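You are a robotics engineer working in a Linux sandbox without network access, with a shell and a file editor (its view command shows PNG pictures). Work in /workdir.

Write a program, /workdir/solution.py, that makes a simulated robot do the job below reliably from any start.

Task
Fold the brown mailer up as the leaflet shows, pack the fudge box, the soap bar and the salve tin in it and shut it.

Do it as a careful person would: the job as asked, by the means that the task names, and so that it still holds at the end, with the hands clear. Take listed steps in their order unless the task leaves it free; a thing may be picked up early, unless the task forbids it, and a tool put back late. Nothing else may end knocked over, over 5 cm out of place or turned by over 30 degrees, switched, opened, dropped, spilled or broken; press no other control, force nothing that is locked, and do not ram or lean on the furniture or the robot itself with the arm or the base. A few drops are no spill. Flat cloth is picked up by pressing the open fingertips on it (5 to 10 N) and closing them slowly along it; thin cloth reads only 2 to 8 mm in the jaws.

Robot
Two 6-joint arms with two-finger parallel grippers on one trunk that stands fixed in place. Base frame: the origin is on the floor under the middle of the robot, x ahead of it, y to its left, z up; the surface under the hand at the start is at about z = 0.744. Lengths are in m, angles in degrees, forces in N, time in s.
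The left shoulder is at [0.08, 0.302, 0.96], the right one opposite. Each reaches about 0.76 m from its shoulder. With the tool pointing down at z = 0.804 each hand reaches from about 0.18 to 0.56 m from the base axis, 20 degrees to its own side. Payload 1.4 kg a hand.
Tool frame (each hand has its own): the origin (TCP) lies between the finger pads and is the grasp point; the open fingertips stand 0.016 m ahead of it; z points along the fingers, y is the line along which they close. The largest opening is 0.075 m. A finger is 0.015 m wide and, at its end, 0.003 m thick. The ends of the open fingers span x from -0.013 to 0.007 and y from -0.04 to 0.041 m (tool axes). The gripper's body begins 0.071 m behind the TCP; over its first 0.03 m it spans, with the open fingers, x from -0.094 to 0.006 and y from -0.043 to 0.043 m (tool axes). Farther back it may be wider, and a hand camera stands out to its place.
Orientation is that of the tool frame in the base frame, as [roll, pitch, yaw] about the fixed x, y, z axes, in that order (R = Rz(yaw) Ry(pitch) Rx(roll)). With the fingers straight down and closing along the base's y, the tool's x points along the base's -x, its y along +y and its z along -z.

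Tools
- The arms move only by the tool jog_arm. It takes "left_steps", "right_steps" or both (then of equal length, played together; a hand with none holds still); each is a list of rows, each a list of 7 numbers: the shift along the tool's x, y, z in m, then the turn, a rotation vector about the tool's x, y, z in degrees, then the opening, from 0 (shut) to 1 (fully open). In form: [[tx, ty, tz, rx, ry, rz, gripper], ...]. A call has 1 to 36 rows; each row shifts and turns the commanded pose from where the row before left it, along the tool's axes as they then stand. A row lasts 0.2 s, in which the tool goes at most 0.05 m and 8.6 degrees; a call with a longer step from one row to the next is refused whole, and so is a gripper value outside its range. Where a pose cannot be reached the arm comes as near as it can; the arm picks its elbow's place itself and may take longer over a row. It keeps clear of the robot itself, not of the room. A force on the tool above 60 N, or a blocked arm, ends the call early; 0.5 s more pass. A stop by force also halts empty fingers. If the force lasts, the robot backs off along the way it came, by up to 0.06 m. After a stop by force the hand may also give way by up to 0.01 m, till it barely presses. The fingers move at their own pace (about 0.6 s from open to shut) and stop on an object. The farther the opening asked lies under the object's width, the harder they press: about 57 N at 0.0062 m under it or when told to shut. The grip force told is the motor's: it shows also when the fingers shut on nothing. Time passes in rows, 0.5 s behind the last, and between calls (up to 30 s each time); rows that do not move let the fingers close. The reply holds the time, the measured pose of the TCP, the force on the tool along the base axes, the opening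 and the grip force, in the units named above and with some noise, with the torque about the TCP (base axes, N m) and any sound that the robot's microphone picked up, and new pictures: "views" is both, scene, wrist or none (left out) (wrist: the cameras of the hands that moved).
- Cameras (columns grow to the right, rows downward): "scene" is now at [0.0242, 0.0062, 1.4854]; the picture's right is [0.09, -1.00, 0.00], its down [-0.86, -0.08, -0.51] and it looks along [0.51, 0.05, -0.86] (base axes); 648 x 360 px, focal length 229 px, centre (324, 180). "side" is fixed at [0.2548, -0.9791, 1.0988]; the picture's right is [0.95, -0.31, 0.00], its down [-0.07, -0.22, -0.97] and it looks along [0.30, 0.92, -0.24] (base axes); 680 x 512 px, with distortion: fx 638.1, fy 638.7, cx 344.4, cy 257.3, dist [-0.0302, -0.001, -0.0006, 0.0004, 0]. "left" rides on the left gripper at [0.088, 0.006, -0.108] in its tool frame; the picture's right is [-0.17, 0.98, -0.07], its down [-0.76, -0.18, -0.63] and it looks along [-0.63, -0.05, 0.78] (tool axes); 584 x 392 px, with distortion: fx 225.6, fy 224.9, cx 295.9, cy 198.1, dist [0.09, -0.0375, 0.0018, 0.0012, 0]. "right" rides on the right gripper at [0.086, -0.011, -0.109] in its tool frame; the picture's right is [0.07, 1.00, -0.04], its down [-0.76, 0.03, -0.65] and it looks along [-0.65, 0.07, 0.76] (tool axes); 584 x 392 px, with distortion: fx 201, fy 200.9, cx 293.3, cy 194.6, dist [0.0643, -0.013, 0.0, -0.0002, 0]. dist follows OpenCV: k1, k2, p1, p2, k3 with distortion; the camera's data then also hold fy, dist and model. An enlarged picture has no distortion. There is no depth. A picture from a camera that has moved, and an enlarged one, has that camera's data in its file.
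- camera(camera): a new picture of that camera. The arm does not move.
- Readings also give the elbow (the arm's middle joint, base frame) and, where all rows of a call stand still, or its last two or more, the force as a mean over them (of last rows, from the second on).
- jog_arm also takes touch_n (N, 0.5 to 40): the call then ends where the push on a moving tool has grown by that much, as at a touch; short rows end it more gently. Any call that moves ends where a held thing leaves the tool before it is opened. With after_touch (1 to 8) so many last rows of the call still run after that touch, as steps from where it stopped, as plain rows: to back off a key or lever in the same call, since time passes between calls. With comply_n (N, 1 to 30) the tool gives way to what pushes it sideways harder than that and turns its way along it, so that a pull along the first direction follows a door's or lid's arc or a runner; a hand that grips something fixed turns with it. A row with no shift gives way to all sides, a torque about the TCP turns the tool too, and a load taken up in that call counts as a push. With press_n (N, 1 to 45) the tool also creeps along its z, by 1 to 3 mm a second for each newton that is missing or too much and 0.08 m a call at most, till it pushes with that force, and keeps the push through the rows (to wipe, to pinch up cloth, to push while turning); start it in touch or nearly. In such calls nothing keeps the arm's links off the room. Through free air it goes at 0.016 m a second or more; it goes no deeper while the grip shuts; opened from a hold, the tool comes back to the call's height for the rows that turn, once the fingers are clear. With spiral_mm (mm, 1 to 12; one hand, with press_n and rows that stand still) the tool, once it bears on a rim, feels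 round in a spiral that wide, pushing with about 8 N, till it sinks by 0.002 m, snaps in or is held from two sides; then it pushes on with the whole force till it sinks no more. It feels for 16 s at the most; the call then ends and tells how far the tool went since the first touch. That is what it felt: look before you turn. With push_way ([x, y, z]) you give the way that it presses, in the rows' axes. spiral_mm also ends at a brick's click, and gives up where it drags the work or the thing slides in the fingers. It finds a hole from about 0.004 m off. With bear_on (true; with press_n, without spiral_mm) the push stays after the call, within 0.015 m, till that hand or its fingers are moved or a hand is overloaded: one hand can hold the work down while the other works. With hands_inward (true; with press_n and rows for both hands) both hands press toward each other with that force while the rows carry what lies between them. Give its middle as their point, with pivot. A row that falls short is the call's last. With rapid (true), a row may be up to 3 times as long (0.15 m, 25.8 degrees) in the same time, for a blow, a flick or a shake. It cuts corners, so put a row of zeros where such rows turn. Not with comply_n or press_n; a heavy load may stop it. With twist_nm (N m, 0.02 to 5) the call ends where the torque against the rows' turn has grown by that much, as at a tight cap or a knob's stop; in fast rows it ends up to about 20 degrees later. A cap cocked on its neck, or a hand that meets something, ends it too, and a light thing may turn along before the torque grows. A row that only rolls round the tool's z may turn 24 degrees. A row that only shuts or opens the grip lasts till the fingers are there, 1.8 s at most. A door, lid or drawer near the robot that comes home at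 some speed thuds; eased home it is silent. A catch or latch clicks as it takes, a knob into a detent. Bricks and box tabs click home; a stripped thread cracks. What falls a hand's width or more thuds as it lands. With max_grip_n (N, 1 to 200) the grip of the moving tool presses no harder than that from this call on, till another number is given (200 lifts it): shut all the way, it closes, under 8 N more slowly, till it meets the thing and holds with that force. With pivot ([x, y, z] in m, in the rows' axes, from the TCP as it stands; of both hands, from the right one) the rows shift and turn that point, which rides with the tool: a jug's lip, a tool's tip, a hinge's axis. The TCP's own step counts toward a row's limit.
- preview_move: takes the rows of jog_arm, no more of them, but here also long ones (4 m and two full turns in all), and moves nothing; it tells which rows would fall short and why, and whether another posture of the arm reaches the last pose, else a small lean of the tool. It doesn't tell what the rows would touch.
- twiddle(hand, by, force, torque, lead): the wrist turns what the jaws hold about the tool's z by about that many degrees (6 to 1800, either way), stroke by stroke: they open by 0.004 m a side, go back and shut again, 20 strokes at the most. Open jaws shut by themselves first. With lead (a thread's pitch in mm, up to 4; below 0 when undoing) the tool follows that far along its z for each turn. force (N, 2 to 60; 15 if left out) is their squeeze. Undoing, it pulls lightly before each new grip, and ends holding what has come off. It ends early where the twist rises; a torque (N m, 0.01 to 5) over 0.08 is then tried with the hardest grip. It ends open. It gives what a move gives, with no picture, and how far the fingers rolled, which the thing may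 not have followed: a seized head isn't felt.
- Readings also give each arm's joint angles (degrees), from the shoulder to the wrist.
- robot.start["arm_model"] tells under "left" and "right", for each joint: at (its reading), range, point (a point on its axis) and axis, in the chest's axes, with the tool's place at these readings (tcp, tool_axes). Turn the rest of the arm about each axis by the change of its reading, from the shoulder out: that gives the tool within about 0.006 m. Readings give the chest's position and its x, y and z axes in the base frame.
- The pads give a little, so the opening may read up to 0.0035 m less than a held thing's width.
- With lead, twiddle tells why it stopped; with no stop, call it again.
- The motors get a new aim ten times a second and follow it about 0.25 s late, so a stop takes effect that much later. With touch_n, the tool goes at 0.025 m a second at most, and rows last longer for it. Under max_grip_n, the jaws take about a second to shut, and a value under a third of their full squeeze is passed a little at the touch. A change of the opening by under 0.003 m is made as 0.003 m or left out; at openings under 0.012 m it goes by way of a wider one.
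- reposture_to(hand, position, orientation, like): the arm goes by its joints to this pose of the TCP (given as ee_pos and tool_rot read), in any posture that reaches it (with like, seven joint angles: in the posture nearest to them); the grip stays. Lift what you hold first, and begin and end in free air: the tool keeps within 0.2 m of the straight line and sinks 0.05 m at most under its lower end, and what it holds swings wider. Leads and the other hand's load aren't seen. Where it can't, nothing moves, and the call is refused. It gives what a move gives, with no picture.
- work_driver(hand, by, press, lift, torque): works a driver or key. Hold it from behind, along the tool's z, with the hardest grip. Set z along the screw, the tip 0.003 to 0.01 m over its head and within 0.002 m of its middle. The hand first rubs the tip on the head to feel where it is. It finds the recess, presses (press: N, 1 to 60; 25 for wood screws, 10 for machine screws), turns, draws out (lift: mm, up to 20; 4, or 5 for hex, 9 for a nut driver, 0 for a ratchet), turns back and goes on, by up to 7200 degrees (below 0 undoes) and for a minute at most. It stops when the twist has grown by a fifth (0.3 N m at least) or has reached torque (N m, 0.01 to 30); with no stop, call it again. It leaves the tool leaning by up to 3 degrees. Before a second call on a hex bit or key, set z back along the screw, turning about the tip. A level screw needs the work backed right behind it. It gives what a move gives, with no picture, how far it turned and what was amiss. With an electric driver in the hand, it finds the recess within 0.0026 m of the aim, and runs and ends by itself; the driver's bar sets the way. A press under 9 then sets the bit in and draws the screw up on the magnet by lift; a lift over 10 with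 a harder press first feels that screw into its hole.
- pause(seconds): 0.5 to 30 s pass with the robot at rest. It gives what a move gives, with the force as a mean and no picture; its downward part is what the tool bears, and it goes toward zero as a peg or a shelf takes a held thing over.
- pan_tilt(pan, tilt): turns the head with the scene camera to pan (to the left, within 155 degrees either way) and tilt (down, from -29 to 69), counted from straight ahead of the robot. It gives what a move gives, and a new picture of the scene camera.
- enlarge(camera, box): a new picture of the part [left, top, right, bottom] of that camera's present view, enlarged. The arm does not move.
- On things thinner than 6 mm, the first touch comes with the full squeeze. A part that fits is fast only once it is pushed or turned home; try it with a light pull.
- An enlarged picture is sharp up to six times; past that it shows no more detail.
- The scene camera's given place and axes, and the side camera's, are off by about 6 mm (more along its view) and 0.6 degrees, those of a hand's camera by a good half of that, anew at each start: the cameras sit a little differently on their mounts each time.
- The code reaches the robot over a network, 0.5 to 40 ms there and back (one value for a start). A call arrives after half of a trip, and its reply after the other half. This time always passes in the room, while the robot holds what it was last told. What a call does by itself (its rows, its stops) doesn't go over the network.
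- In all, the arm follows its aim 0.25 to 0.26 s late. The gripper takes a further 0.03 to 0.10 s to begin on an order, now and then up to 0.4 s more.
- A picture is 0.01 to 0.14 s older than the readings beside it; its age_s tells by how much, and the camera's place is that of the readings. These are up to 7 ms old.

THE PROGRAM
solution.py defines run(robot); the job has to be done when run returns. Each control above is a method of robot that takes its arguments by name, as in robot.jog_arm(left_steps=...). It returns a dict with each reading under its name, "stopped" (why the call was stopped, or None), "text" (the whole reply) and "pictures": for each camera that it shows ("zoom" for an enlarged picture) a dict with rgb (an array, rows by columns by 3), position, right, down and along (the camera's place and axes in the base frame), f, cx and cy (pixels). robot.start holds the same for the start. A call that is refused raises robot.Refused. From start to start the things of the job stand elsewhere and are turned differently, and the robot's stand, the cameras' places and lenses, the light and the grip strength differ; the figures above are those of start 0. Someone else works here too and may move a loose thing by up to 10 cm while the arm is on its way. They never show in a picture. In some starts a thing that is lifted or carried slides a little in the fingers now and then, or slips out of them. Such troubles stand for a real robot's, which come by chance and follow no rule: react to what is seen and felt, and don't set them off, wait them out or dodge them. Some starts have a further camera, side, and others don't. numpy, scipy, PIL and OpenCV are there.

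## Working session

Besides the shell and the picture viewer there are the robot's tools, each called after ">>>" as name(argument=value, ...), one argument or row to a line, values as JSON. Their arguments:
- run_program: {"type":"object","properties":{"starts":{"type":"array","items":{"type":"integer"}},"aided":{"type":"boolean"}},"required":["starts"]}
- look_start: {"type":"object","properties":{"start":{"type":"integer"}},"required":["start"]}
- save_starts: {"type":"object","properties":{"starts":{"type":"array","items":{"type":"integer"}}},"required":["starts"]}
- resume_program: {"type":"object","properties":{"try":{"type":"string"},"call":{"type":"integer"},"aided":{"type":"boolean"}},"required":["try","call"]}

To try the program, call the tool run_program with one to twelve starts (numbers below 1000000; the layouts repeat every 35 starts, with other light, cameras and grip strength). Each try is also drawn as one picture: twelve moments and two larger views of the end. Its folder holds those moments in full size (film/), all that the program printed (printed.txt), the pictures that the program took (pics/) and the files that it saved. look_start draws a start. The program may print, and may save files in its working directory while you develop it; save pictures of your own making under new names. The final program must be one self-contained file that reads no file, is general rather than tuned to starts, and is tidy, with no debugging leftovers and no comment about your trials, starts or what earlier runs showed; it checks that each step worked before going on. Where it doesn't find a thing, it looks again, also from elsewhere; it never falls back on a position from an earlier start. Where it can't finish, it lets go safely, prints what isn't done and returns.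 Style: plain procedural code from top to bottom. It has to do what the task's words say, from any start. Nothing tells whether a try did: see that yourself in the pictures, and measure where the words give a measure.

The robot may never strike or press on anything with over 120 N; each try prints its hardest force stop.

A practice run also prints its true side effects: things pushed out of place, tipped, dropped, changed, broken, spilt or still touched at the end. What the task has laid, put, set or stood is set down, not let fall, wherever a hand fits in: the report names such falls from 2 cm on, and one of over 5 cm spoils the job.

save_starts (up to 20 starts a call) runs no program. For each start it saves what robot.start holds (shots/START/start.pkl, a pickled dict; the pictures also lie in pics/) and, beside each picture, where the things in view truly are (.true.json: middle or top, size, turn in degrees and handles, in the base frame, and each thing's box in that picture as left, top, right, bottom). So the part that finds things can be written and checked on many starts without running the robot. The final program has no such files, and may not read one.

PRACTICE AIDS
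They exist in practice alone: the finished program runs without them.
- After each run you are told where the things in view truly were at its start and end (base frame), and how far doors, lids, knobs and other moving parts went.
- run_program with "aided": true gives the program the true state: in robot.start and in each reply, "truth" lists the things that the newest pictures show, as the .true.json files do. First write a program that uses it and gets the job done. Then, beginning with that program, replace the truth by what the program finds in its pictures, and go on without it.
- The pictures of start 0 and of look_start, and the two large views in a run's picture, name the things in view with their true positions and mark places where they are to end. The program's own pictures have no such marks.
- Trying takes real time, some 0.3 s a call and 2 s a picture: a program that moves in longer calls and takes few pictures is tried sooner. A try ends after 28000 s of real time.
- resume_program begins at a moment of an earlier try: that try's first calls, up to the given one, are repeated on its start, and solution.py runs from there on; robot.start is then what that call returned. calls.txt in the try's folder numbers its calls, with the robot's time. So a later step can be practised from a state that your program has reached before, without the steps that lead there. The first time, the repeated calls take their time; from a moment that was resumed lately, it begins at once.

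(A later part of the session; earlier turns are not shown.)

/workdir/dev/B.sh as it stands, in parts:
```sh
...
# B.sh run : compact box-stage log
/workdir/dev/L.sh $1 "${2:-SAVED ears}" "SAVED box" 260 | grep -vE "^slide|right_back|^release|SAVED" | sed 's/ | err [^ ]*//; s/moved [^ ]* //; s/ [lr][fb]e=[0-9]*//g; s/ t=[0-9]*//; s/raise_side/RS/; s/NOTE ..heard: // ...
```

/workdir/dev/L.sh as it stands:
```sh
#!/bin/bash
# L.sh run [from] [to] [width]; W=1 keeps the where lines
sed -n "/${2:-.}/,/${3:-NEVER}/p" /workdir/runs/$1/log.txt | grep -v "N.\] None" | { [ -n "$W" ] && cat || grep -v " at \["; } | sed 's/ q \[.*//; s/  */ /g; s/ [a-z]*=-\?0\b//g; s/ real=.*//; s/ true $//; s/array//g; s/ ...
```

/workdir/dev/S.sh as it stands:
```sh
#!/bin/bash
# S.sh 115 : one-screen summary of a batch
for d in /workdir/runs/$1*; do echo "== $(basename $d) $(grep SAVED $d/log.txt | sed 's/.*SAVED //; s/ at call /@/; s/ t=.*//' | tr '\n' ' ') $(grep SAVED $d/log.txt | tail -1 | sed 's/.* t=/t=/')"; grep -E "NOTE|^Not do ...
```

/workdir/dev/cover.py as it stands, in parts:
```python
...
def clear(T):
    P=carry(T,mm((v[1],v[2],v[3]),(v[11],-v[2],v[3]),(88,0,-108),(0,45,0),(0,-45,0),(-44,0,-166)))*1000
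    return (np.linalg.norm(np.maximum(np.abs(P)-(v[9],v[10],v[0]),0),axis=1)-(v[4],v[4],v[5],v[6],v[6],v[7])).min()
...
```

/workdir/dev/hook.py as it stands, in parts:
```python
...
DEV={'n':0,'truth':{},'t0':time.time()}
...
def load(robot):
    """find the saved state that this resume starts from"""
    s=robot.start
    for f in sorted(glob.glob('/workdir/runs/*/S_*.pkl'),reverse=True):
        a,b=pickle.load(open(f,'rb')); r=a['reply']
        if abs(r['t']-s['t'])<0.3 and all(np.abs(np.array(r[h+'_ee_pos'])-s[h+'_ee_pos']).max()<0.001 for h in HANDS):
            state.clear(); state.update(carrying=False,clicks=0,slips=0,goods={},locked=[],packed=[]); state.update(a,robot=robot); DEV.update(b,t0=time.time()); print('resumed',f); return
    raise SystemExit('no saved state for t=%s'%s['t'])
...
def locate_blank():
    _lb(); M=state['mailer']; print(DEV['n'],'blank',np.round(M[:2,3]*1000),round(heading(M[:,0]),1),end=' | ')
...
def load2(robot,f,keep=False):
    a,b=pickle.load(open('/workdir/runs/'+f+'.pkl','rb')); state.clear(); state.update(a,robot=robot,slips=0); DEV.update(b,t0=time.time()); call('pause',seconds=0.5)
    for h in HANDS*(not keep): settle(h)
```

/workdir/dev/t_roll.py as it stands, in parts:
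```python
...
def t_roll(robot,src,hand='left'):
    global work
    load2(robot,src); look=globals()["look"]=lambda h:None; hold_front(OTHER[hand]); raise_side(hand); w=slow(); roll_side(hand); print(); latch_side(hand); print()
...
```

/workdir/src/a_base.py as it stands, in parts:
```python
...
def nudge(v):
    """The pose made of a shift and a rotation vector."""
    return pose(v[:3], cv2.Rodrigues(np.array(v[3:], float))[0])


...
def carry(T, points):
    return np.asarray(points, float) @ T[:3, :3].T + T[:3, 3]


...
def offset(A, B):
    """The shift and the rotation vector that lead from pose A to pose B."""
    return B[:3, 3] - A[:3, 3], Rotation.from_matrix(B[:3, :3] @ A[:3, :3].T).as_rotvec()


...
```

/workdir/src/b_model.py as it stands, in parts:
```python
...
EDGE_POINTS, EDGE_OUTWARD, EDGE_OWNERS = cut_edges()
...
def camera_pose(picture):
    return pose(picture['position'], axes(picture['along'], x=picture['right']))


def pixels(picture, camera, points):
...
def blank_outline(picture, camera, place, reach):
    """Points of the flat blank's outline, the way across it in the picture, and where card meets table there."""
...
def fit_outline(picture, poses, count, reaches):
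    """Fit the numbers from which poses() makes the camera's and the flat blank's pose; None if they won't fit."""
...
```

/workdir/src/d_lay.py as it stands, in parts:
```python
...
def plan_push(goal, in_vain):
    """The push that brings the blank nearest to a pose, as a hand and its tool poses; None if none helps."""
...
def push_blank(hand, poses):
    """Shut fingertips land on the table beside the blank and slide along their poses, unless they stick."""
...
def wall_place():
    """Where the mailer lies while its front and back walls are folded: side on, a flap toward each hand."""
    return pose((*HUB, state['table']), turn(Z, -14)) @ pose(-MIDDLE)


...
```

```bash
cd /workdir; dev/S.sh 155 2 | sed 's/cal@[0-9]* //; s/ goods //; s/  */ /g' | cut -c1-170; for r in runs/155*; do grep -h "side view" $r/log.txt | tr '\n' ' '; echo -n "; "; done; echo; dev/L.sh 155_start133 "SAVED clear" NEVER 120 | sed 's/ t=[0-9]*//' | head -60 | tr '\n' '/'
```

```text
== 155_start130 clear@108 laid@179 front@278 back@362 ears@441 box@568 packed@673 wings@732 shut@779 t=1004 real=2278
 [('fudge', [-55, -1, 13], 89, 0), ('soap', [55, 7, 12], -86, 0), ('salve', [6, -6, 12], -109, 0)]
 bw=91 fw=89 rwt=89 l=91 t=88 lwt=89
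== 155_start131 clear@98 laid@132 front@163 back@198 ears@277 box@412 packed@501 wings@560 shut@607 t=780 real=1834
 [('fudge', [-58, -2, 13], -91, 0), ('soap', [60, 3, 13], 90, 0), ('salve', [0, 2, 13], -154, 0)]
 lwt=93 fw=89 rwt=92 bw=91 l=91 t=88
== 155_start133 clear@112 t=112 real=199
Not done: laying it square, raising the front wall, raising the back wall, folding the ears in, rolling the side walls over them, packing the goods, f
== 155_start134 clear@71 laid@150 front@181 back@219 t=298 real=520
Not done: folding the ears in, rolling the side walls over them, packing the goods, folding the lid's wings, shutting the lid.
== 155_start135 clear@85 laid@127 front@158 back@192 ears@271 box@410 packed@509 wings@568 shut@616 t=773 real=1800
 [('fudge', [-59, 7, 12], -90, 0), ('soap', [56, 2, 13], 91, 0), ('salve', [-4, 0, 13], -37, 0)]
 lwt=92 fw=89 rwt=93 bw=91 l=91 t=88
== 155_start136 clear@87 laid@131 front@162 back@196 ears@283 box@400 packed@525 wings@584 shut@631 t=803 real=1805
 [('fudge', [-59, -1, 12], 90, 0), ('soap', [58, 1, 12], -90, 0), ('salve', [-2, 6, 12], -120, 0)]
 lwt=89 fw=89 rwt=89 bw=91 l=91 t=88
== 155_start137 clear@104 laid@185 front@216 back@257 ears@336 box@447 packed@578 wings@637 shut@685 t=862 real=1927
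 [('fudge', [-55, -1, 14], 91, 0), ('soap', [60, 17, 12], 88, 0), ('salve', [3, 2, 12], -132, 0)]
 rwt=92 l=78 bw=91 t=99 fw=89 lwt=94
== 155_start138 clear@112 laid@181 front@216 back@256 ears@335 box@458 packed@548 wings@607 shut@655 t=854 real=1938
 [('fudge', [-59, 1, 12], 88, 0), ('soap', [55, 1, 13], 92, 0), ('salve', [-4, 0, 13], -54, 0)]
 rwt=93 bw=91 l=91 fw=89 t=88 lwt=91
== 155_start139 clear@102 laid@149 front@180 back@217 ears@296 box@413 packed@506 wings@565 shut@612 t=783 real=1730
336 -8,43 lag -5,4 g24 89 75 97 | 340 -9,27 lag 1,-6 g8 90 60 119 | 342 NOTE ['stopped in row 1 (left hand): the held thing left the tool; the command
 [('fudge', [-54, 2, 13], -91, 0), ('soap', [58, 7, 13], 89, 0), ('salve', [1, 3, 13], 129, 0)]
 rwt=93 lwt=93 bw=91 fw=89 l=91 t=88
== 155_start140 clear@86 laid@114 front@145 back@180 ears@259 box@385 packed@477 wings@536 shut@584 t=746 real=1704
310 NOTE ['stopped in row 5 (left hand): the held thing left the tool; the commanded pose is now the measured one'] stopped in row 5 (left hand): the 
 [('fudge', [-56, 3, 13], 90, 0), ('soap', [59, 3, 13], -90, 0), ('salve', [0, 2, 13], -7, 0)]
 lwt=89 l=91 t=88 bw=91 fw=89 rwt=87
== 155_start141 clear@88 laid@130 front@161 back@198 ears@277 box@394 packed@486 wings@545 shut@592 t=752 real=1694
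 [('fudge', [-57, 0, 13], -90, 0), ('soap', [54, 4, 12], 90, 0), ('salve', [-3, 4, 13], -47, 0)]
 fw=89 rwt=92 lwt=92 bw=91 l=91 t=88
== 155_start142 clear@84 laid@111 front@143 back@182 ears@261 box@372 packed@488 wings@547 shut@595 t=765 real=1789
 [('fudge', [-58, -1, 12], 90, 0), ('soap', [60, 2, 12], -89, 0), ('salve', [1, 4, 11], -67, 0)]
 lwt=93 fw=89 bw=91 l=91 rwt=93 t=88
side view 89.5 88.5 ; side view 89.5 88.0 ; ; ; side view 90.5 88.0 ; side view 90.0 88.0 ; side view 90.0 88.5 ; side view 90.0 88.0 ; side view 89.5 88.0 ; side view 90.0 88.5 ; side view 89.5 88.0 ; side view 90.5 88.0 ; 
SAVED clear at call 112/114 blank [ 463. -202.] 148.8 | 114 push ('right', ([482., -19.]), 132.6)/124 blank [486. -16.] 131.9 | 124 push ('right', ([477., 73.]), 106.3)/133 blank [448. 56.] 104.9 | 133 push ('left', ([470., -17.]), 83.5)/141 blank [448. 56.] 104.9 | 141 push ('left', ([443., 2.]), 94.0)/148 blank [447. 56.] 105.0 | 148 push ('right', ([445., 52.]), 102.8)/154 blank [444. 55.] 103.7 | 154 push ('right', ([442., 65.]), 102.9)/160 blank [443. 61.] 102.8 | 160 push ('left', ([462., -12.]), 81.4)/168 blank [443. 61.] 102.8 | 168 push ('left', ([437., 10.]), 91.6)/175 blank [442. 61.] 103.0 | 175 push ('right', ([439., 57.]), 100.8)/181 blank [437. 60.] 101.3 | 181 push ('right', ([433., 56.]), 99.1)/187 blank [434. 59.] 100.3 | 187 push ('right', ([430., 65.]), 98.5)/193 blank [431. 65.] 98.8 | 193 push ('left', ([445., -7.]), 77.3)/201 blank [431. 63.] 98.7 | 201 push ('left', ([433., 32.]), 89.8)/208 blank [430. 63.] 98.8 | 208 push ('right', ([424., 57.]), 94.7)/214 blank [423. 60.] 95.4 | 214 push ('left', ([432., -13.]), 73.9)/222 blank [423. 56.] 94.5 | 222 push ('left', ([423., 34.]), 88.2)/229 blank [423. 56.] 94.5 | 229 push ('right', ([416., 50.]), 90.4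)/235 blank [416. 53.] 91.5 | 235 push ('left', ([421., -23.]), 70.1)/243 blank [416. 53.] 91.5 | 243 push ('left', ([416., 31.]), 85.2)/250 blank [416. 53.] 91.5 | 250 push ('right', ([412., 50.]), 89.3)/256 blank [414. 53.] 90.5 | 256 push ('right', ([411., 60.]), 88.8)/262 blank [414. 53.] 90.5 | 262 push None/FAILED laid 262 RuntimeError('the flat mailer cannot be laid square') ['lay_square:298']/Trouble in laying it square: the flat mailer cannot be laid square/271 blank [414. 53.] 90.5 | 271 push ('left', ([417., -23.]), 69.2)/279 blank [413. 53.] 90.6 | 279 push ('left', ([415., 41.]), 86.5)/285 blank [413. 53.] 90.7 | 285 push ('right', ([410., 50.]), 88.6)/291 blank [410. 51.] 89.1 | 291 push None/FAILED laid 291 RuntimeError('the flat mailer cannot be laid square') ['lay_square:298']/Trouble in laying it square: the flat mailer cannot be laid square/300 blank [410. 52.] 89.1 | 300 push ('left', ([411., -24.]), 67.8)/308 blank [409. 52.] 89.2 | 308 push ('left', ([411., 40.]), 85.1)/314 blank [409. 51.] 89.2 | 314 push None/FAILED laid 314 RuntimeError('the flat mailer cannot be laid square') ['lay_square:298']/Trouble in laying it square: the flat mailer cannot be laid square/Not done: laying it square, raising the front wall, raising the back wall, folding the ears in, rolling the side walls o/
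```

```bash
cd /workdir && sed -n 183,298p src/d_lay.py; W=1 dev/L.sh 155_start134 "SAVED laid" "FAILED" 200 | head -30; dev/L.sh 155_start137 "SAVED box" NEVER 200 | grep -E "goods|seen|shut|side| l=|pick|SAVED|NOTE" | sed 's/ [lr][wi][tw]=[0-9]*//g'
```

```text
MIDDLE = mm(0, 60, 0)      # the flat blank's centre of friction
SPREAD = 0.141             # how far from there the friction acts, in the mean


def edge_pushes():
    """Pushes on the blank's straight edges: the fingertip's place, the edge's outward direction, the push's way."""
    roomy = ~np.any([within(name, EDGE_POINTS + 0.016 * EDGE_OUTWARD, 0.012) for name in PANELS], 0)
    straight = np.all([np.any([within(name, EDGE_POINTS + s * np.cross(Z, EDGE_OUTWARD), 0.002) for name in PANELS], 0)
                       for s in (-0.013, 0.013)], 0)
    return [((EDGE_POINTS[i] + 0.004 * EDGE_OUTWARD[i]) * (1, 1, 0), EDGE_OUTWARD[i], turn(Z, slant) @ -EDGE_OUTWARD[i])
            for i in np.flatnonzero(roomy & straight)[::2] for slant in (-18, 0, 18)]


def pushed(point, push, far):
    """How the blank moves, in its own frame, when a fingertip pushes a point of it so far."""
    rate = np.cross(point - MIDDLE, push)[2] / SPREAD ** 2 + 1e-6
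    pivot = MIDDLE + np.cross(Z, push) / rate
    return about(pivot, Z, np.degrees(np.sign(rate) * far / np.linalg.norm(point - pivot)))


def glides(hand, T, ahead):
    """Whether fingertips that bear on the table slide that way, and don't dig in as the soft joints give."""
    frames = links(hand, true_angles(hand, T))
    levers = np.array([torques(hand, frames, carry(frames[-1], TIP), force) for force in (X, Y, Z)])
    stuck = np.linalg.solve(levers / STIFFNESS @ levers.T, ahead)
    return -stuck[2] < 0.5 * np.hypot(*stuck[:2]) and carry(T, SHUT_HAND_CORNERS)[:, 2].min() > state['table'] + 0.013


def pushing_poses(track):
    """A hand and its tool poses that take the shut fingertips along a track on the table; None if none does."""
    for hand in sorted(HANDS, key=lambda hand: -SIDE[hand] * track[:, 1].mean()):
        outs = (track - (0.06, 0.3 * SIDE[hand], 0)) * (1, 1, 0)
        for roll, least in ((85, 5), (45, 0), (0, 0), (85, -15), (45, -12), (105, 42), (98, 47)):
            tilts = np.clip(250 * (np.linalg.norm(outs, axis=1) + 0.044 * cos(roll) - 0.47), least, 55)
            poses = [tool_at(point, axes(out * sin(tilt) - Z * cos(tilt), x=-out) @ turn(Z, -SIDE[hand] * roll))
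                     for point, out, tilt in zip(track, unit(outs), tilts)]
            if (SIDE[hand] * track[:, 1] > -0.03).all() and all(
                    glides(hand, T, ahead) and can_go(hand, T, 8) and can_go(hand, raised(T, 60), 8)
                    for T, ahead in zip(poses, unit(np.gradient(track, axis=0)))):
                return hand, poses
    return None


def plan_push(goal, in_vain):
    """The push that brings the blank nearest to a pose, as a hand and its tool poses; None if none helps."""
    def cost(place):
        far = np.linalg.norm(carry(place, MIDDLE) - carry(goal, MIDDLE))
        return np.hypot(far + 5 * far ** 2, 0.005 * wrap(heading(place[:, 0]) - heading(goal[:, 0]))) + 5 * far ** 2

    def safety(place):
        outline = carry(place, EDGE_POINTS[::3])
        return min(look_up('room', outline).min() - 0.025, look_up('inside', carry(place, MIDDLE)) - 0.08,
                   outline[:, 0].min() - 0.15, 0)

    start = state['mailer']
    options = [(cost(start @ pushed(point, push, far)) + 0.1 * far, point, outward, push, far)
               for point, outward, push in edge_pushes() for far in (0.012, 0.022, 0.035, 0.05, 0.07, 0.1, 0.13, 0.17, 0.21)]
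    for after, point, outward, push, far in sorted(options, key=lambda option: option[0]):
        if after > cost(start):
            break
        if any(np.linalg.norm(carry(start, point) - spot) < 0.05 for spot in in_vain):
            continue
        places = [start @ pushed(point, push, u) for u in np.linspace(0, far, 2 + int(far / 0.03))]
        track = np.array([carry(start, point + 0.012 * outward)] + [carry(place, point) for place in places])
        apart = min(np.linalg.norm(track - item['pose'][:3, 3], axis=1).min() for item in state['goods'].values())
        if apart > 0.08 and look_up('inside', track).min() > 0.015 and min(map(safety, places)) > safety(start) - 0.004:
            found = pushing_poses(track)
            if found is not None:
                state['expected'] = places[-1]
                return found
    return None


def push_blank(hand, poses):
    """Shut fingertips land on the table beside the blank and slide along their poses, unless they stick."""
    ways = unit(np.gradient([carry(T, TIP) for T in poses], axis=0))
    path = [stop(raised(T, -1), force=1.1 * ahead - 1.2 * Z) for T, ahead in zip(poses, ways)]
    travel({hand: raised(poses[0], 55)}, floor=55, gap=0)
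    move({hand: [stop(raised(poses[0], up)) for up in (14, 6, 1, -3, -5)] + path[1:3]}, speed=0.1)
    for i in range(3, len(path), 2):
        if np.linalg.norm(lag(hand)) < 0.018:
            move({hand: path[i:i + 2]}, speed=0.1)
    back = pose(-0.005 * ways[-1]) @ tool_pose(hand)
    move({hand: [stop(back, force=-Z), stop(raised(back, 5)), stop(raised(back, 70))]}, speed=0.15)
    stand_by(hand)


def wall_place():
    """Where the mailer lies while its front and back walls are folded: side on, a flap toward each hand."""
    return pose((*HUB, state['table']), turn(Z, -14)) @ pose(-MIDDLE)


def box_place(x=0.41, yaw=-90):
    """Where the mailer stands from then on: its front toward the robot."""
    return pose((x, 0, state['table']), turn(Z, yaw))


def astray(goal):
    """How far the mailer is from a pose, where 1 is a centimetre or three degrees."""
    shift, spin = np.linalg.norm(offset(state['mailer'] @ pose(MIDDLE), goal @ pose(MIDDLE)), axis=1)
    return max(shift / 0.01, np.degrees(spin) / 3)


def lay_square():
    """Push the flat blank, stroke by stroke, to where its front and back walls are folded."""
    in_vain = []
    locate_blank()
    for stroke in range(30):
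        before = state['mailer']
        plan = plan_push(wall_place(), in_vain) if astray(wall_place()) > 1 + stroke / 30 else None
        if plan is None:
            break
        push_blank(*plan)
        locate_blank()
        in_vain = in_vain + [carry(plan[1][1], TIP)] if astray(before) < 0.6 else []
    require(astray(wall_place()) < 2.5, 'the flat mailer cannot be laid square')
148 blank [385. -17.] -16.9 | SAVED laid at call 150 t=185
157 55 39 right at [ 17.3 -106.1 42.3] err [ -2.7 -9.2 -11.5] F [ 1.1 10.4 -2.3] gap 75.0
 fw=17
 fw=159 rfe=-73 lfe=-73
front_wall 179 t=231 moved -0,-1,0.0 fw=93 lfe=-41 rfe=-40 | err 0.0,-0.0,-0.1
SAVED front at call 181 t=232
187 55 27 left at [ -1.2 286.9 27.4] err [ -1.2 14.1 -21. ] F [ -2.3 -13. -1.2] gap 75.0
188 73 83 left at [ -1.2 242.4 60.2] err [ -1.2 -14.4 3.5] F [ -0.6 -10. -8.2] gap 75.0
back_wall 196 t=262 moved 0,0,0.0 t=46 | err -0.1,-0.7,-0.1
 fw=94 rfe=-41 lfe=-41 bw=38 l=136 t=62
back_wall 217 t=295 moved -92,254,-12.0 bw=85 l=31 t=32 lbe=-6 rbe=-7 match 0.98 | err -0.5,0.5,0.5 true bw=22 l=117 t=56 lbe=4
SAVED back at call 219 t=298
shift_mailer 230 t=313 moved -249,48,41.2 lfe=-40 lbe=-6 rfe=-42 rbe=-2 | err -0.9,-0.2,0.7 true bw=22 l=117 t=55 lbe=4
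shift_mailer 242 t=329 moved -248,50,40.8 lfe=-40 lbe=-5 rfe=-43 rbe=-8 | err 1.2,0.6,0.2 true bw=23 l=118 t=54 lbe=4
shift_mailer 254 t=346 moved -249,49,40.8 lfe=-42 lbe=-5 rfe=-41 rbe=-6 rw=-24 | err 0.1,0.3,0.1 true bw=23 l=118 t=54 lbe=4 rw=-1
FAILED ears 255 t=346 RuntimeError('the mailer cannot be turned toward the robot') ['ears:68']
SAVED box at call 447 t=610
look_inside 449 t=610 moved 0,0,0.0 | err -0.5,1.3,0.3 true
464 t=624 pick fudge box ('right', 44.7)
look_inside 477 t=637 moved -3,4,-0.5 | err 0.0,0.5,0.0 true
 goods [('fudge', [-54, -1, 14], 91, 0), ('soap', [-366, -111, 9], 65, 0), ('salve', [-413, 144, 9], -127, 0)]
 seen {'fudge': [[-76, -31], [-36, 47]]}
496 t=648 pick soap bar ('left', 46.8)
513 t=666 pick soap bar ('left', 46.8)
look_inside 526 t=680 moved 1,3,0.8 | err -1.0,0.1,0.4 true
 goods [('fudge', [-54, -1, 14], 90, 0), ('soap', [54, 3, 12], 90, 0), ('salve', [-414, 143, 9], -128, 0)]
 seen {'soap ': [[30, 76], [-33, 36]], 'fudge': [[-76, -31], [-36, 47]]}
542 t=692 pick salve tin ('left', 51.0)
look_inside 555 t=705 moved -3,1,0.0 | err -0.9,0.5,0.9 true
 goods [('fudge', [-57, -1, 14], 91, 0), ('soap', [65, 4, 12], 90, 0), ('salve', [1, 2, 12], -132, 0)]
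 seen {'soap ': [[41, 87], [-33, 36]], 'salve': [[-23, 27], [-24, 25]], 'fudge': [[-77, -33], [-35, 48]]}
look_inside 564 t=716 moved 0,0,0.0 | err -0.8,0.3,0.5 true
 goods [('fudge', [-55, -1, 14], 91, 0), ('soap', [63, 10, 12], 90, 0), ('salve', [3, 2, 12], -132, 0)]
 seen {'soap ': [[38, 85], [-29, 42]], 'salve': [[-23, 27], [-24, 25]], 'fudge': [[-77, -33], [-35, 48]]}
look_inside 573 t=724 moved 0,0,0.0 | err -0.9,0.2,0.4 true
 goods [('fudge', [-55, -1, 14], 91, 0), ('soap', [60, 17, 12], 88, 0), ('salve', [3, 2, 12], -132, 0)]
 seen {'soap ': [[35, 83], [-23, 50]], 'salve': [[-23, 27], [-24, 25]], 'fudge': [[-77, -33], [-35, 48]]}
SAVED packed at call 578 t=726
SAVED wings at call 637 t=795
 rw=94 l=7 bw=90 t=116 lw=92
shut_lid 649 t=817 moved 1,-1,-0.0 l=2 t=65 | err -0.4,-0.2,0.2 true
 rw=94 l=66 bw=90 t=120 lw=92
 rw=94 l=78 bw=91 t=99 lw=92
shut_lid 674 t=854 moved 1,0,-0.3 l=90 t=88 | err -0.2,0.6,0.1 true l=78 t=99
side view 90.0 88.5
 l=78 t=99
 l=78 bw=91 t=99 fw=89
SAVED shut at call 685 t=862
```

```bash
cd /workdir && head -3 runs/155_start133/log.txt | cut -c1-250; sed -n '133,143p' runs/155_start133/calls.txt | tr '\n' ';'; cat > solution.py <<'E'
exec(open('/workdir/dev/hook.py').read()); exec(open('/workdir/dev/t_roll.py').read())
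def run(robot):
    load2(robot,'155_start133/S_clear'); print(state['table'])
    locate_blank(); plan=plan_push(wall_place(),[]); print(np.round([carry(T,TIP)[:2]*1000 for T in plan[1]]).tolist(), plan[1][0][:3,2])
    DEV['trace']=1; push_blank(*plan); locate_blank()
E
```

```text
32 blank [ 463. -202.] 148.8 | left 11 rms [8.5 5.1 9.8]
59 blank [ 463. -202.] 148.8 | right 12 rms [0.9 1.  0.4]
SAVED cal at call 61 t=71 real=117
133 137.6 s enlarge;134 142.3 s jog_arm;135 144.9 s jog_arm;136 146.2 s jog_arm;137 147.5 s jog_arm;138 149.0 s jog_arm;139 150.2 s jog_arm;140 150.2 s camera;141 150.6 s enlarge;142 152.8 s jog_arm;143 155.4 s jog_arm;
```

>>> resume_program(
  try="155_start133",
  call=134,
  aided=true,
)

```text
start 133: the program ran to its end; ended at 155 s after 13 calls; force stops 0; side effects: none; picture: runs/156_start133/film.png
truly, at the start (base frame, m): brown mailer middle [0.455, -0.214, 0.734], turned 149.0 degrees; fudge box middle [0.44, 0.283, 0.743], turned 81.0 degrees; brown mailer inside top [0.453, -0.218, 0.736], turned 149.0 degrees; soap bar middle [0.551, 0.169, 0.742], turned 69.0 degrees; salve tin middle [0.472, -0.636, 0.742], turned -151.0 degrees; brown mailer right lid wing middle [0.266, -0.311, 0.734], turned to 0.0 degrees (shut 90.0, open 0.0); brown mailer right back ear middle [0.305, -0.228, 0.734], turned to -0.0 degrees (shut 90.0, open 0.0); brown mailer lid middle [0.361, -0.369, 0.734], turned to -0.0 degrees (shut 90.0, open 0.0); brown mailer back wall middle [0.408, -0.292, 0.734], turned to -0.0 degrees (shut 90.0, open 0.0); brown mailer right outer wall middle [0.344, -0.146, 0.734], turned to -0.0 degrees (shut 90.0, open 0.0); brown mailer right wall top middle [0.313, -0.127, 0.734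], turned to -0.0 degrees (shut 90.0, open 0.0); brown mailer right inner wall middle [0.283, -0.109, 0.734], turned to -0.0 degrees (shut 90.0, open 0.0); brown mailer tuck flap middle [0.316, -0.442, 0.734], turned to -0.0 degrees (shut 90.0, open 0.0); brown mailer right front ear middle [0.399, -0.074, 0.734], turned to -0.0 degrees (shut 90.0, open 0.0); brown mailer left lid wing middle [0.455, -0.427, 0.734], turned to 0.0 degrees (shut 90.0, open 0.0); brown mailer left back ear middle [0.512, -0.354, 0.734], turned to 0.0 degrees (shut 90.0, open 0.0)
truly, at the end (base frame, m): brown mailer middle [0.441, 0.045, 0.734], turned 105.0 degrees; fudge box middle [0.519, 0.435, 0.743], turned 81.0 degrees; brown mailer inside top [0.438, 0.044, 0.736], turned 105.0 degrees; soap bar middle [0.578, 0.345, 0.742], turned 68.0 degrees; salve tin middle [0.472, -0.636, 0.742], turned -151.0 degrees; brown mailer right inner wall middle [0.391, 0.241, 0.734], turned to 0.0 degrees (shut 90.0, open 0.0); brown mailer right wall top middle [0.399, 0.206, 0.734], turned to 0.0 degrees (shut 90.0, open 0.0); brown mailer right outer wall middle [0.408, 0.172, 0.734], turned to 0.0 degrees (shut 90.0, open 0.0); brown mailer right front ear middle [0.498, 0.185, 0.734], turned to 0.0 degrees (shut 90.0, open 0.0); brown mailer right back ear middle [0.324, 0.14, 0.734], turned to 0.0 degrees (shut 90.0, open 0.0); brown mailer left lid wing middle [0.293, -0.108, 0.734], turned to 0.0 degrees (shut 90.0, open 0.0); brown mailer left back ear middle [0.385, -0.095, 0.734], turned to 0.0 degrees (shut 90.0, open 0.0); brown mailer left inner wall middle [0.492, -0.151, 0.734], turned to 0.0 degrees (shut 90.0, open 0.0); brown mailer left wall top middle [0.483, -0.116,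 0.734], turned to 0.0 degrees (shut 90.0, open 0.0); brown mailer front wall middle [0.53, 0.068, 0.734], turned to 0.0 degrees (shut 90.0, open 0.0); brown mailer right lid wing middle [0.237, 0.107, 0.734], turned to 0.0 degrees (shut 90.0, open 0.0)
truly, parts that move: brown mailer right lid wing turns from 90 (shut) to 0 (open) degrees: 0 at the start, 0 to 0 on the way, 0 at the end; brown mailer right back ear turns from 90 (shut) to 0 (open) degrees: -0 at the start, -0 to -0 on the way, 0 at the end; brown mailer lid turns from 90 (shut) to 0 (open) degrees: -0 at the start, -0 to -0 on the way, -0 at the end; brown mailer back wall turns from 90 (shut) to 0 (open) degrees: -0 at the start, -0 to -0 on the way, -0 at the end; brown mailer right outer wall turns from 90 (shut) to 0 (open) degrees: -0 at the start, -0 to -0 on the way, 0 at the end; brown mailer right wall top turns from 90 (shut) to 0 (open) degrees: -0 at the start, -0 to -0 on the way, 0 at the end; brown mailer right inner wall turns from 90 (shut) to 0 (open) degrees: -0 at the start, -0 to -0 on the way, 0 at the end; brown mailer tuck flap turns from 90 (shut) to 0 (open) degrees: -0 at the start, -0 to -0 on the way, 0 at the end
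0.7354055723272676
117 blank [448.  56.] 104.9 | 117 t=145 push ('left', array([470., -17.]), 83.5)
[[389.0, 298.0], [392.0, 286.0], [416.0, 276.0], [439.0, 264.0], [461.0, 250.0], [482.0, 235.0], [502.0, 218.0]] [ 0.  0. -1.]
118  left at [249.2  -5.   54.7] err [ 0.2  0.  -0.3] F [-1.1 -0.7  0. ] gap 0.0 q [  2.  29. 109.  43.  90.   2.]
119  left at [216.1 -33.1  -3.8] err [-4.9 -7.6 -2.8] F [-1.4 -4.6 -0.2] gap 0.0 q [  5.  42. 104.  34.  90.   2.]
120  left at [178.3 -70.1  -2.2] err [-6.2 -7.5 -1.2] F [0.1 1.1 0.3] gap 0.0 q [ 9. 50. 87. 42. 90.  2.]
121  left at [137.6 -95.9  -4.6] err [-5.4 -2.1 -3.6] F [-0.6 -2.7 -0.8] gap 0.0 q [12. 54. 80. 41. 90.  2.]
122  left at [139.6 -91.   65.2] err [-2.1  2.  -0.3] F [-0.3 -0.6  0.9] gap 0.0 q [12. 46. 77. 52. 90.  1.]
123  left at [224.5 -30.6  66.1] err [ 0.7 -0.2  0.6] F [1.8 2.5 0.3] gap 0.0 q [  4.  28. 107.  39.  90.   1.]
125 blank [447.  56.] 105.0 |
```

```bash
cd /workdir && sed -n '/^def hand_camera/,$p;' src/b_model.py | head -20; sed -n '/^def fit_outline\|^def fit_edges\|^def fit_blank/,/^def hand_camera/p' src/b_model.py; for r in runs/14[29]* runs/155*; do echo -n "${r#*start}:"; grep -oh "[0-9]* rms \[.*\]" $r/log.txt | sed 's/ rms //; s/  */ /g' | tr '\n' ' '; done
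```

```text
def hand_camera(hand):
    """A picture from a hand's camera, and that camera's true pose."""
    picture = call('camera', camera=hand)['pictures'][hand]
    return picture, tool_pose(hand) @ inverse(read_pose(hand)) @ camera_pose(picture) @ state[hand]['mount']


def calibrate(hand):
    """Look at the blank from many sides, and learn from that where the arm truly is."""
    for _ in range(3):
        place, sightings = state['mailer'], []
        for T in viewpoints(hand, 12):
            move({hand: swing(hand, T, state['table'] + 0.08)}, speed=0.4, spin=100, wait=0.4)
            picture = hand_camera(hand)[0]
            told = camera_pose(picture)
            fit = fit_outline(picture, lambda v: (told @ nudge(v), place), 6, (45, 30, 15, 6, 3, 3))
            if fit is not None:
                sightings.append((joint_angles(hand, read_pose(hand)), inverse(read_pose(hand)) @ told, fit[0]))
        park()
        locate_blank()
        if len(sightings) >= 7 and np.linalg.norm(offset(place, state['mailer'])[0]) < 0.002:
def fit_outline(picture, poses, count, reaches):
    """Fit the numbers from which poses() makes the camera's and the flat blank's pose; None if they won't fit."""
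    values = np.zeros(count)
    for reach in reaches:
        points, across, found = blank_outline(picture, *poses(values), reach)
        if len(points) < 50:
            return None

        def misses(v):
            camera, place = poses(v)
            return np.r_[((pixels(picture, camera, carry(place, points)) - found) * across).sum(1), 5 * v]

        fit = least_squares(misses, values, loss='soft_l1', f_scale=max(0.4, reach / 10), x_scale=0.02)
        values = fit.x
    return poses(values) if np.median(np.abs(fit.fun)) < 0.6 else None


def locate_blank():
    """Find the flat blank with the scene camera."""
    for _ in range(3):
        rough = spot_blank(*scene_picture())
        if rough is not None:
            picture, camera = close_up(carry(rough, mm(0, 60, 0)), 0.26)
            fit = fit_outline(picture, lambda v: (camera, rough @ nudge([v[0], v[1], 0, 0, 0, v[2]])), 3, (14, 6, 3))
            if fit is not None:
                state['mailer'] = fit[1]
                return
    require(False, 'the flat mailer cannot be found')


def survey():
    """Find the blank, and from its known shape the table's height and how the scene camera truly sits."""
    state.update(table=0.744, head=np.eye(4), folds=dict.fromkeys(PANELS, 0.0))
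    for pan in (0, 20, -20):
        state['scene'] = call('pan_tilt', pan=pan, tilt=60)['pictures']['scene']
        rough = spot_blank(state['scene'], camera_pose(state['scene']))
        if rough is None:
            continue
        picture, told = close_up(carry(rough, mm(0, 60, 0)), 0.26)
        fit = fit_outline(picture, lambda v: (told, rough @ nudge(v)), 6, (16, 8, 3, 3))
        if fit is not None:
            level = pose(fit[1][:3, 3], axes(Z, x=fit[1][:3, 0]))
            head = camera_pose(state['scene'])
            state.update(mailer=level, table=level[2, 3], head=inverse(head) @ level @ inverse(fit[1]) @ head)
            return
    require(False, 'the flat mailer cannot be found')


# ---------------------------------------------------------------- calibrating the arms on the flat blank

def viewpoints(hand, count):
    """Tool poses that show the blank to the hand camera and differ as much as may be, in a short round."""
    random, poses = np.random.default_rng(0), []
    middle = carry(state['mailer'], mm(0, 60, 0))
    for _ in range(1500):
        pointing = (random.uniform(-0.5, 1.2), -SIDE[hand] * random.uniform(-0.5, 1.4), -1)
        spot = (random.uniform(0.3, 0.52), SIDE[hand] * random.uniform(-0.08, 0.24), 0)
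        T = tool_at(spot, axes(pointing, x=(*random.normal(size=2), 0)))
        T[2, 3] += state['table'] + random.uniform(0.08, 0.14) - carry(T, HAND_CORNERS)[:, 2].min()
        lens, sight = carry(T, mm(90, 0, -110)), T[:3, :3] @ unit((-0.35, 0, 0.9))
        if min(lens[0], carry(T, mm(-44, 0, -160))[0]) > 0.24 and sight[2] < -0.55 and leeway(hand, T) > 8:
            poses.append((np.linalg.norm(lens + sight * (middle[2] - lens[2]) / sight[2] - middle), T))
    poses = [T for _, T in sorted(poses, key=lambda entry: entry[0])[:100]]
    angles = np.array([true_angles(hand, T) * (2, 2, 2, 1, 1, 0.6) for T in poses])
    apart = np.linalg.norm(angles[:, None] - angles, axis=2)
    chosen = [int(angles[:, 5].argmin())]
    while len(chosen) < count:
        chosen.append(int(apart[chosen].min(0).argmax()))
    tour = [chosen.pop(0)]
    while chosen:
        tour.append(chosen.pop(apart[tour[-1], chosen].argmin()))
    return [poses[i] for i in tour]


def fit_arm(hand, sightings):
    """The errors of an arm's base, joint zeros and camera mount that explain where its camera was seen to be."""
    spread = np.array([0.012, 0.008, 0.008] + [0.012] * 3 + [0.1, 1, 1, 3, 2, 3] + [0.003, 0.003, 0.005] + [0.005] * 3)
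    foot = pose((0.06, 0.3 * SIDE[hand], 0.96))

    def arm(v):
        v = v * spread
        return {'base': foot @ nudge(v[:6]) @ inverse(foot), 'zeros': v[6:12], 'mount': nudge(v[12:])}

    def misses(v):
        guess = arm(v)
        gaps = [offset(true_pose(hand, q, guess), camera @ inverse(mount @ guess['mount']))
                for q, mount, camera in sightings]
        return np.r_[(np.array(gaps) / [[0.0006], [0.0025]]).ravel(), v]

    fit = least_squares(misses, least_squares(misses, np.zeros(18), ftol=1e-3).x, loss='soft_l1', f_scale=2, ftol=1e-3)
    require(np.median(np.abs(fit.fun)) < 2.5, f'the {hand} arm cannot be calibrated')
    return arm(fit.x)


def hand_camera(hand):
100:12[0.4 1. 0.3] 12[0.9 0.6 0.8] 101:12[1.2 1.1 0.6] 12[0.5 0.5 0.6] 102:12[0.7 0.7 0.5] 12[0.5 0.8 0.5] 103:12[0.7 0.7 0.4] 12[0.8 1. 0.6] 104:12[0.6 0.9 0.5] 12[0.6 0.4 0.5] 105:12[0.4 1. 0.3] 12[0.9 0.8 0.6] 108:12[0.7 1.1 0.3] 11[0.7 0.7 0.6] 119:12[0.7 0.9 0.3] 12[3.2 0.7 0.6] 132:12[0.9 1. 0.4] 12[0.4 0.6 0.4] 161:12[0.5 0.9 0.7] 12[1.3 1.1 0.6] 96:12[0.4 0.7 0.4] 12[0.6 0.8 0.7] 99:12[0.8 1. 0.5] 12[0.3 0.5 0.6] 104:12[0.4 0.8 0.7] 12[0.5 0.6 0.5] 119:12[0.8 0.9 0.4] 12[3.3 0.7 0.6] 122:12[0.3 0.5 0.4] 12[0.6 1.1 0.5] 123:12[0.6 0.8 0.8] 12[0.6 0.8 0.4] 124:12[0.8 1.1 0.4] 12[0.6 0.7 0.6] 125:12[0.6 1.1 0.8] 12[0.8 0.9 0.5] 127:12[0.5 1. 0.5] 12[0.8 0.8 0.7] 128:12[0.8 0.9 0.4] 12[0.8 0.6 0.6] 129:12[0.7 0.9 0.6] 12[1.7 1.1 1. ] 161:12[0.6 0.9 0.7] 12[1.4 1.1 0.7] 78:12[0.8 0.6 0.7] 12[1.2 1. 0.6] 96:12[0.6 0.7 0.5] 12[0.5 0.7 0.6] 130:12[1.1 0.7 0.5] 12[0.7 0.7 0.6] 131:12[0.6 0.9 0.4] 12[0.7 1. 0.7] 133:11[8.5 5.1 9.8] 12[0.9 1. 0.4] 134:11[0.7 0.8 0.5] 12[0.5 0.6 0.5] 135:12[0.7 0.8 0.5] 12[0.9 0.6 1. ] 136:12[1.3 0.7 0.8] 12[1. 1. 0.6] 137:12[0.4 0.8 0.6] 12[0.6 0.8 0.4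] 138:12[0.6 0.8 0.4] 12[0.3 0.9 0.6] 139:12[0.8 0.9 0.5] 12[0.5 0.7 0.4] 140:12[7. 3.8 3.2] 12[1.5 0.9 1.1] 141:12[0.8 0.7 0.6] 12[0.6 0.7 0.4] 142:12[1.3 1.1 0.8] 12[0.7 0.8 0.8] 
```

```bash
cd /workdir && sed -n '/^def calibrate/,$p' src/b_model.py | tail -5; cat > dev/cal.py <<'E'
exec(open('/workdir/dev/hook.py').read())
import json,sys
def sights(run,hand):
    a,b=pickle.load(open(f'/workdir/runs/{run}/S_cal.pkl','rb')); state.clear(); state.update(a)
    d=pickle.load(open(sorted(glob.glob(f'/workdir/runs/{run}/S_cal.pkl'))[0],'rb'))
    out=[]; place=state['mailer']; base=b['cams'][hand]
    for f in sorted(glob.glob(f'/workdir/runs/{run}/pics/*_{hand}.png'))[:13]:
        j=json.load(open(f[:-4]+'.json')); pic=dict(base); pic.update({k:j[k] for k in('position','right','down','along')}); pic['rgb']=cv2.imread(f)[...,::-1].copy()
        out.append((f,pic))
    return out
if __name__=='__main__':
    o=sights('155_start133','left'); print([os.path.basename(f)[:3] for f,_ in o]); print(json.load(open(o[1][0][:-4]+'.json')).keys())
    ims=[]; place=state['mailer']
    for f,p in o[:13]:
        if '/000_' in f: continue
        told=camera_pose(p); fit=fit_outline(p,lambda v:(told@nudge(v),place),6,(45,30,15,6,3,3))
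        im=p['rgb'][...,::-1].copy()
        if fit:
            pts,ac,found=blank_outline(p,*fit,3); r=((pixels(p,fit[0],carry(place,pts))-found)*ac).sum(1)
            print(len(pts),np.percentile(np.abs(r),(50,80,90)).round(2),(offset(told,fit[0])[0]*1000).round(),np.degrees(offset(told,fit[0])[1]).round(1))
            for q in pixels(p,fit[0],carry(place,EDGE_POINTS)): cv2.circle(im,tuple(np.clip(q,-9,999).astype(int)),1,(0,255,0),-1)
        ims.append(cv2.resize(im,None,fx=0.7,fy=0.7))
    cv2.imwrite('/workdir/pics/m.png',np.vstack([np.hstack(ims[i:i+4]) for i in (0,4,8)]))
E
python3 dev/cal.py
```

```text
        if len(sightings) >= 7 and np.linalg.norm(offset(place, state['mailer'])[0]) < 0.002:
            state[hand].update(fit_arm(hand, sightings))
            state[hand]['aim'] = stop(true_pose(hand, joint_angles(hand, state[hand]['order']), state[hand]), 75)
            return
    require(False, f'the {hand} arm cannot be calibrated')
['000', '007', '010', '012', '014', '017', '019', '021', '024', '026', '029', '031', '034']
dict_keys(['position', 'right', 'down', 'along', 'f', 'cx', 'cy', 'fy', 'dist', 'model', 'age_s'])
177 [0.08 0.16 0.28] [ 10.  22. -11.] [2.3 3.4 1.4]
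191 [0.08 0.15 0.23] [ 10.  17. -16.] [1.3 4.  1. ]
193 [0.1  0.25 0.35] [15. 22. -9.] [2.8 1.8 1. ]
118 [0.36 2.82 3.68] [  4.  14. -14.] [ 4.6 -0.2  0.1]
199 [0.11 0.26 0.38] [22. 12. -7.] [1.3 4.9 0.6]
211 [0.1  0.24 0.39] [14. 10.  7.] [1.  4.2 0.6]
225 [0.09 0.2  0.29] [17. 10. -1.] [0.7 4.5 0.8]
191 [0.08 0.17 0.27] [ 14.  17. -17.] [1.  3.7 0.9]
186 [0.12 0.23 0.29] [17. 22. -7.] [2.9 1.3 1.3]
77 [0.59 1.16 2.47] [ -55.   19. -124.] [ 21.7 -31.4 -14. ]
219 [0.08 0.22 0.32] [6. 9. 3.] [1.9 5.  0.7]
```

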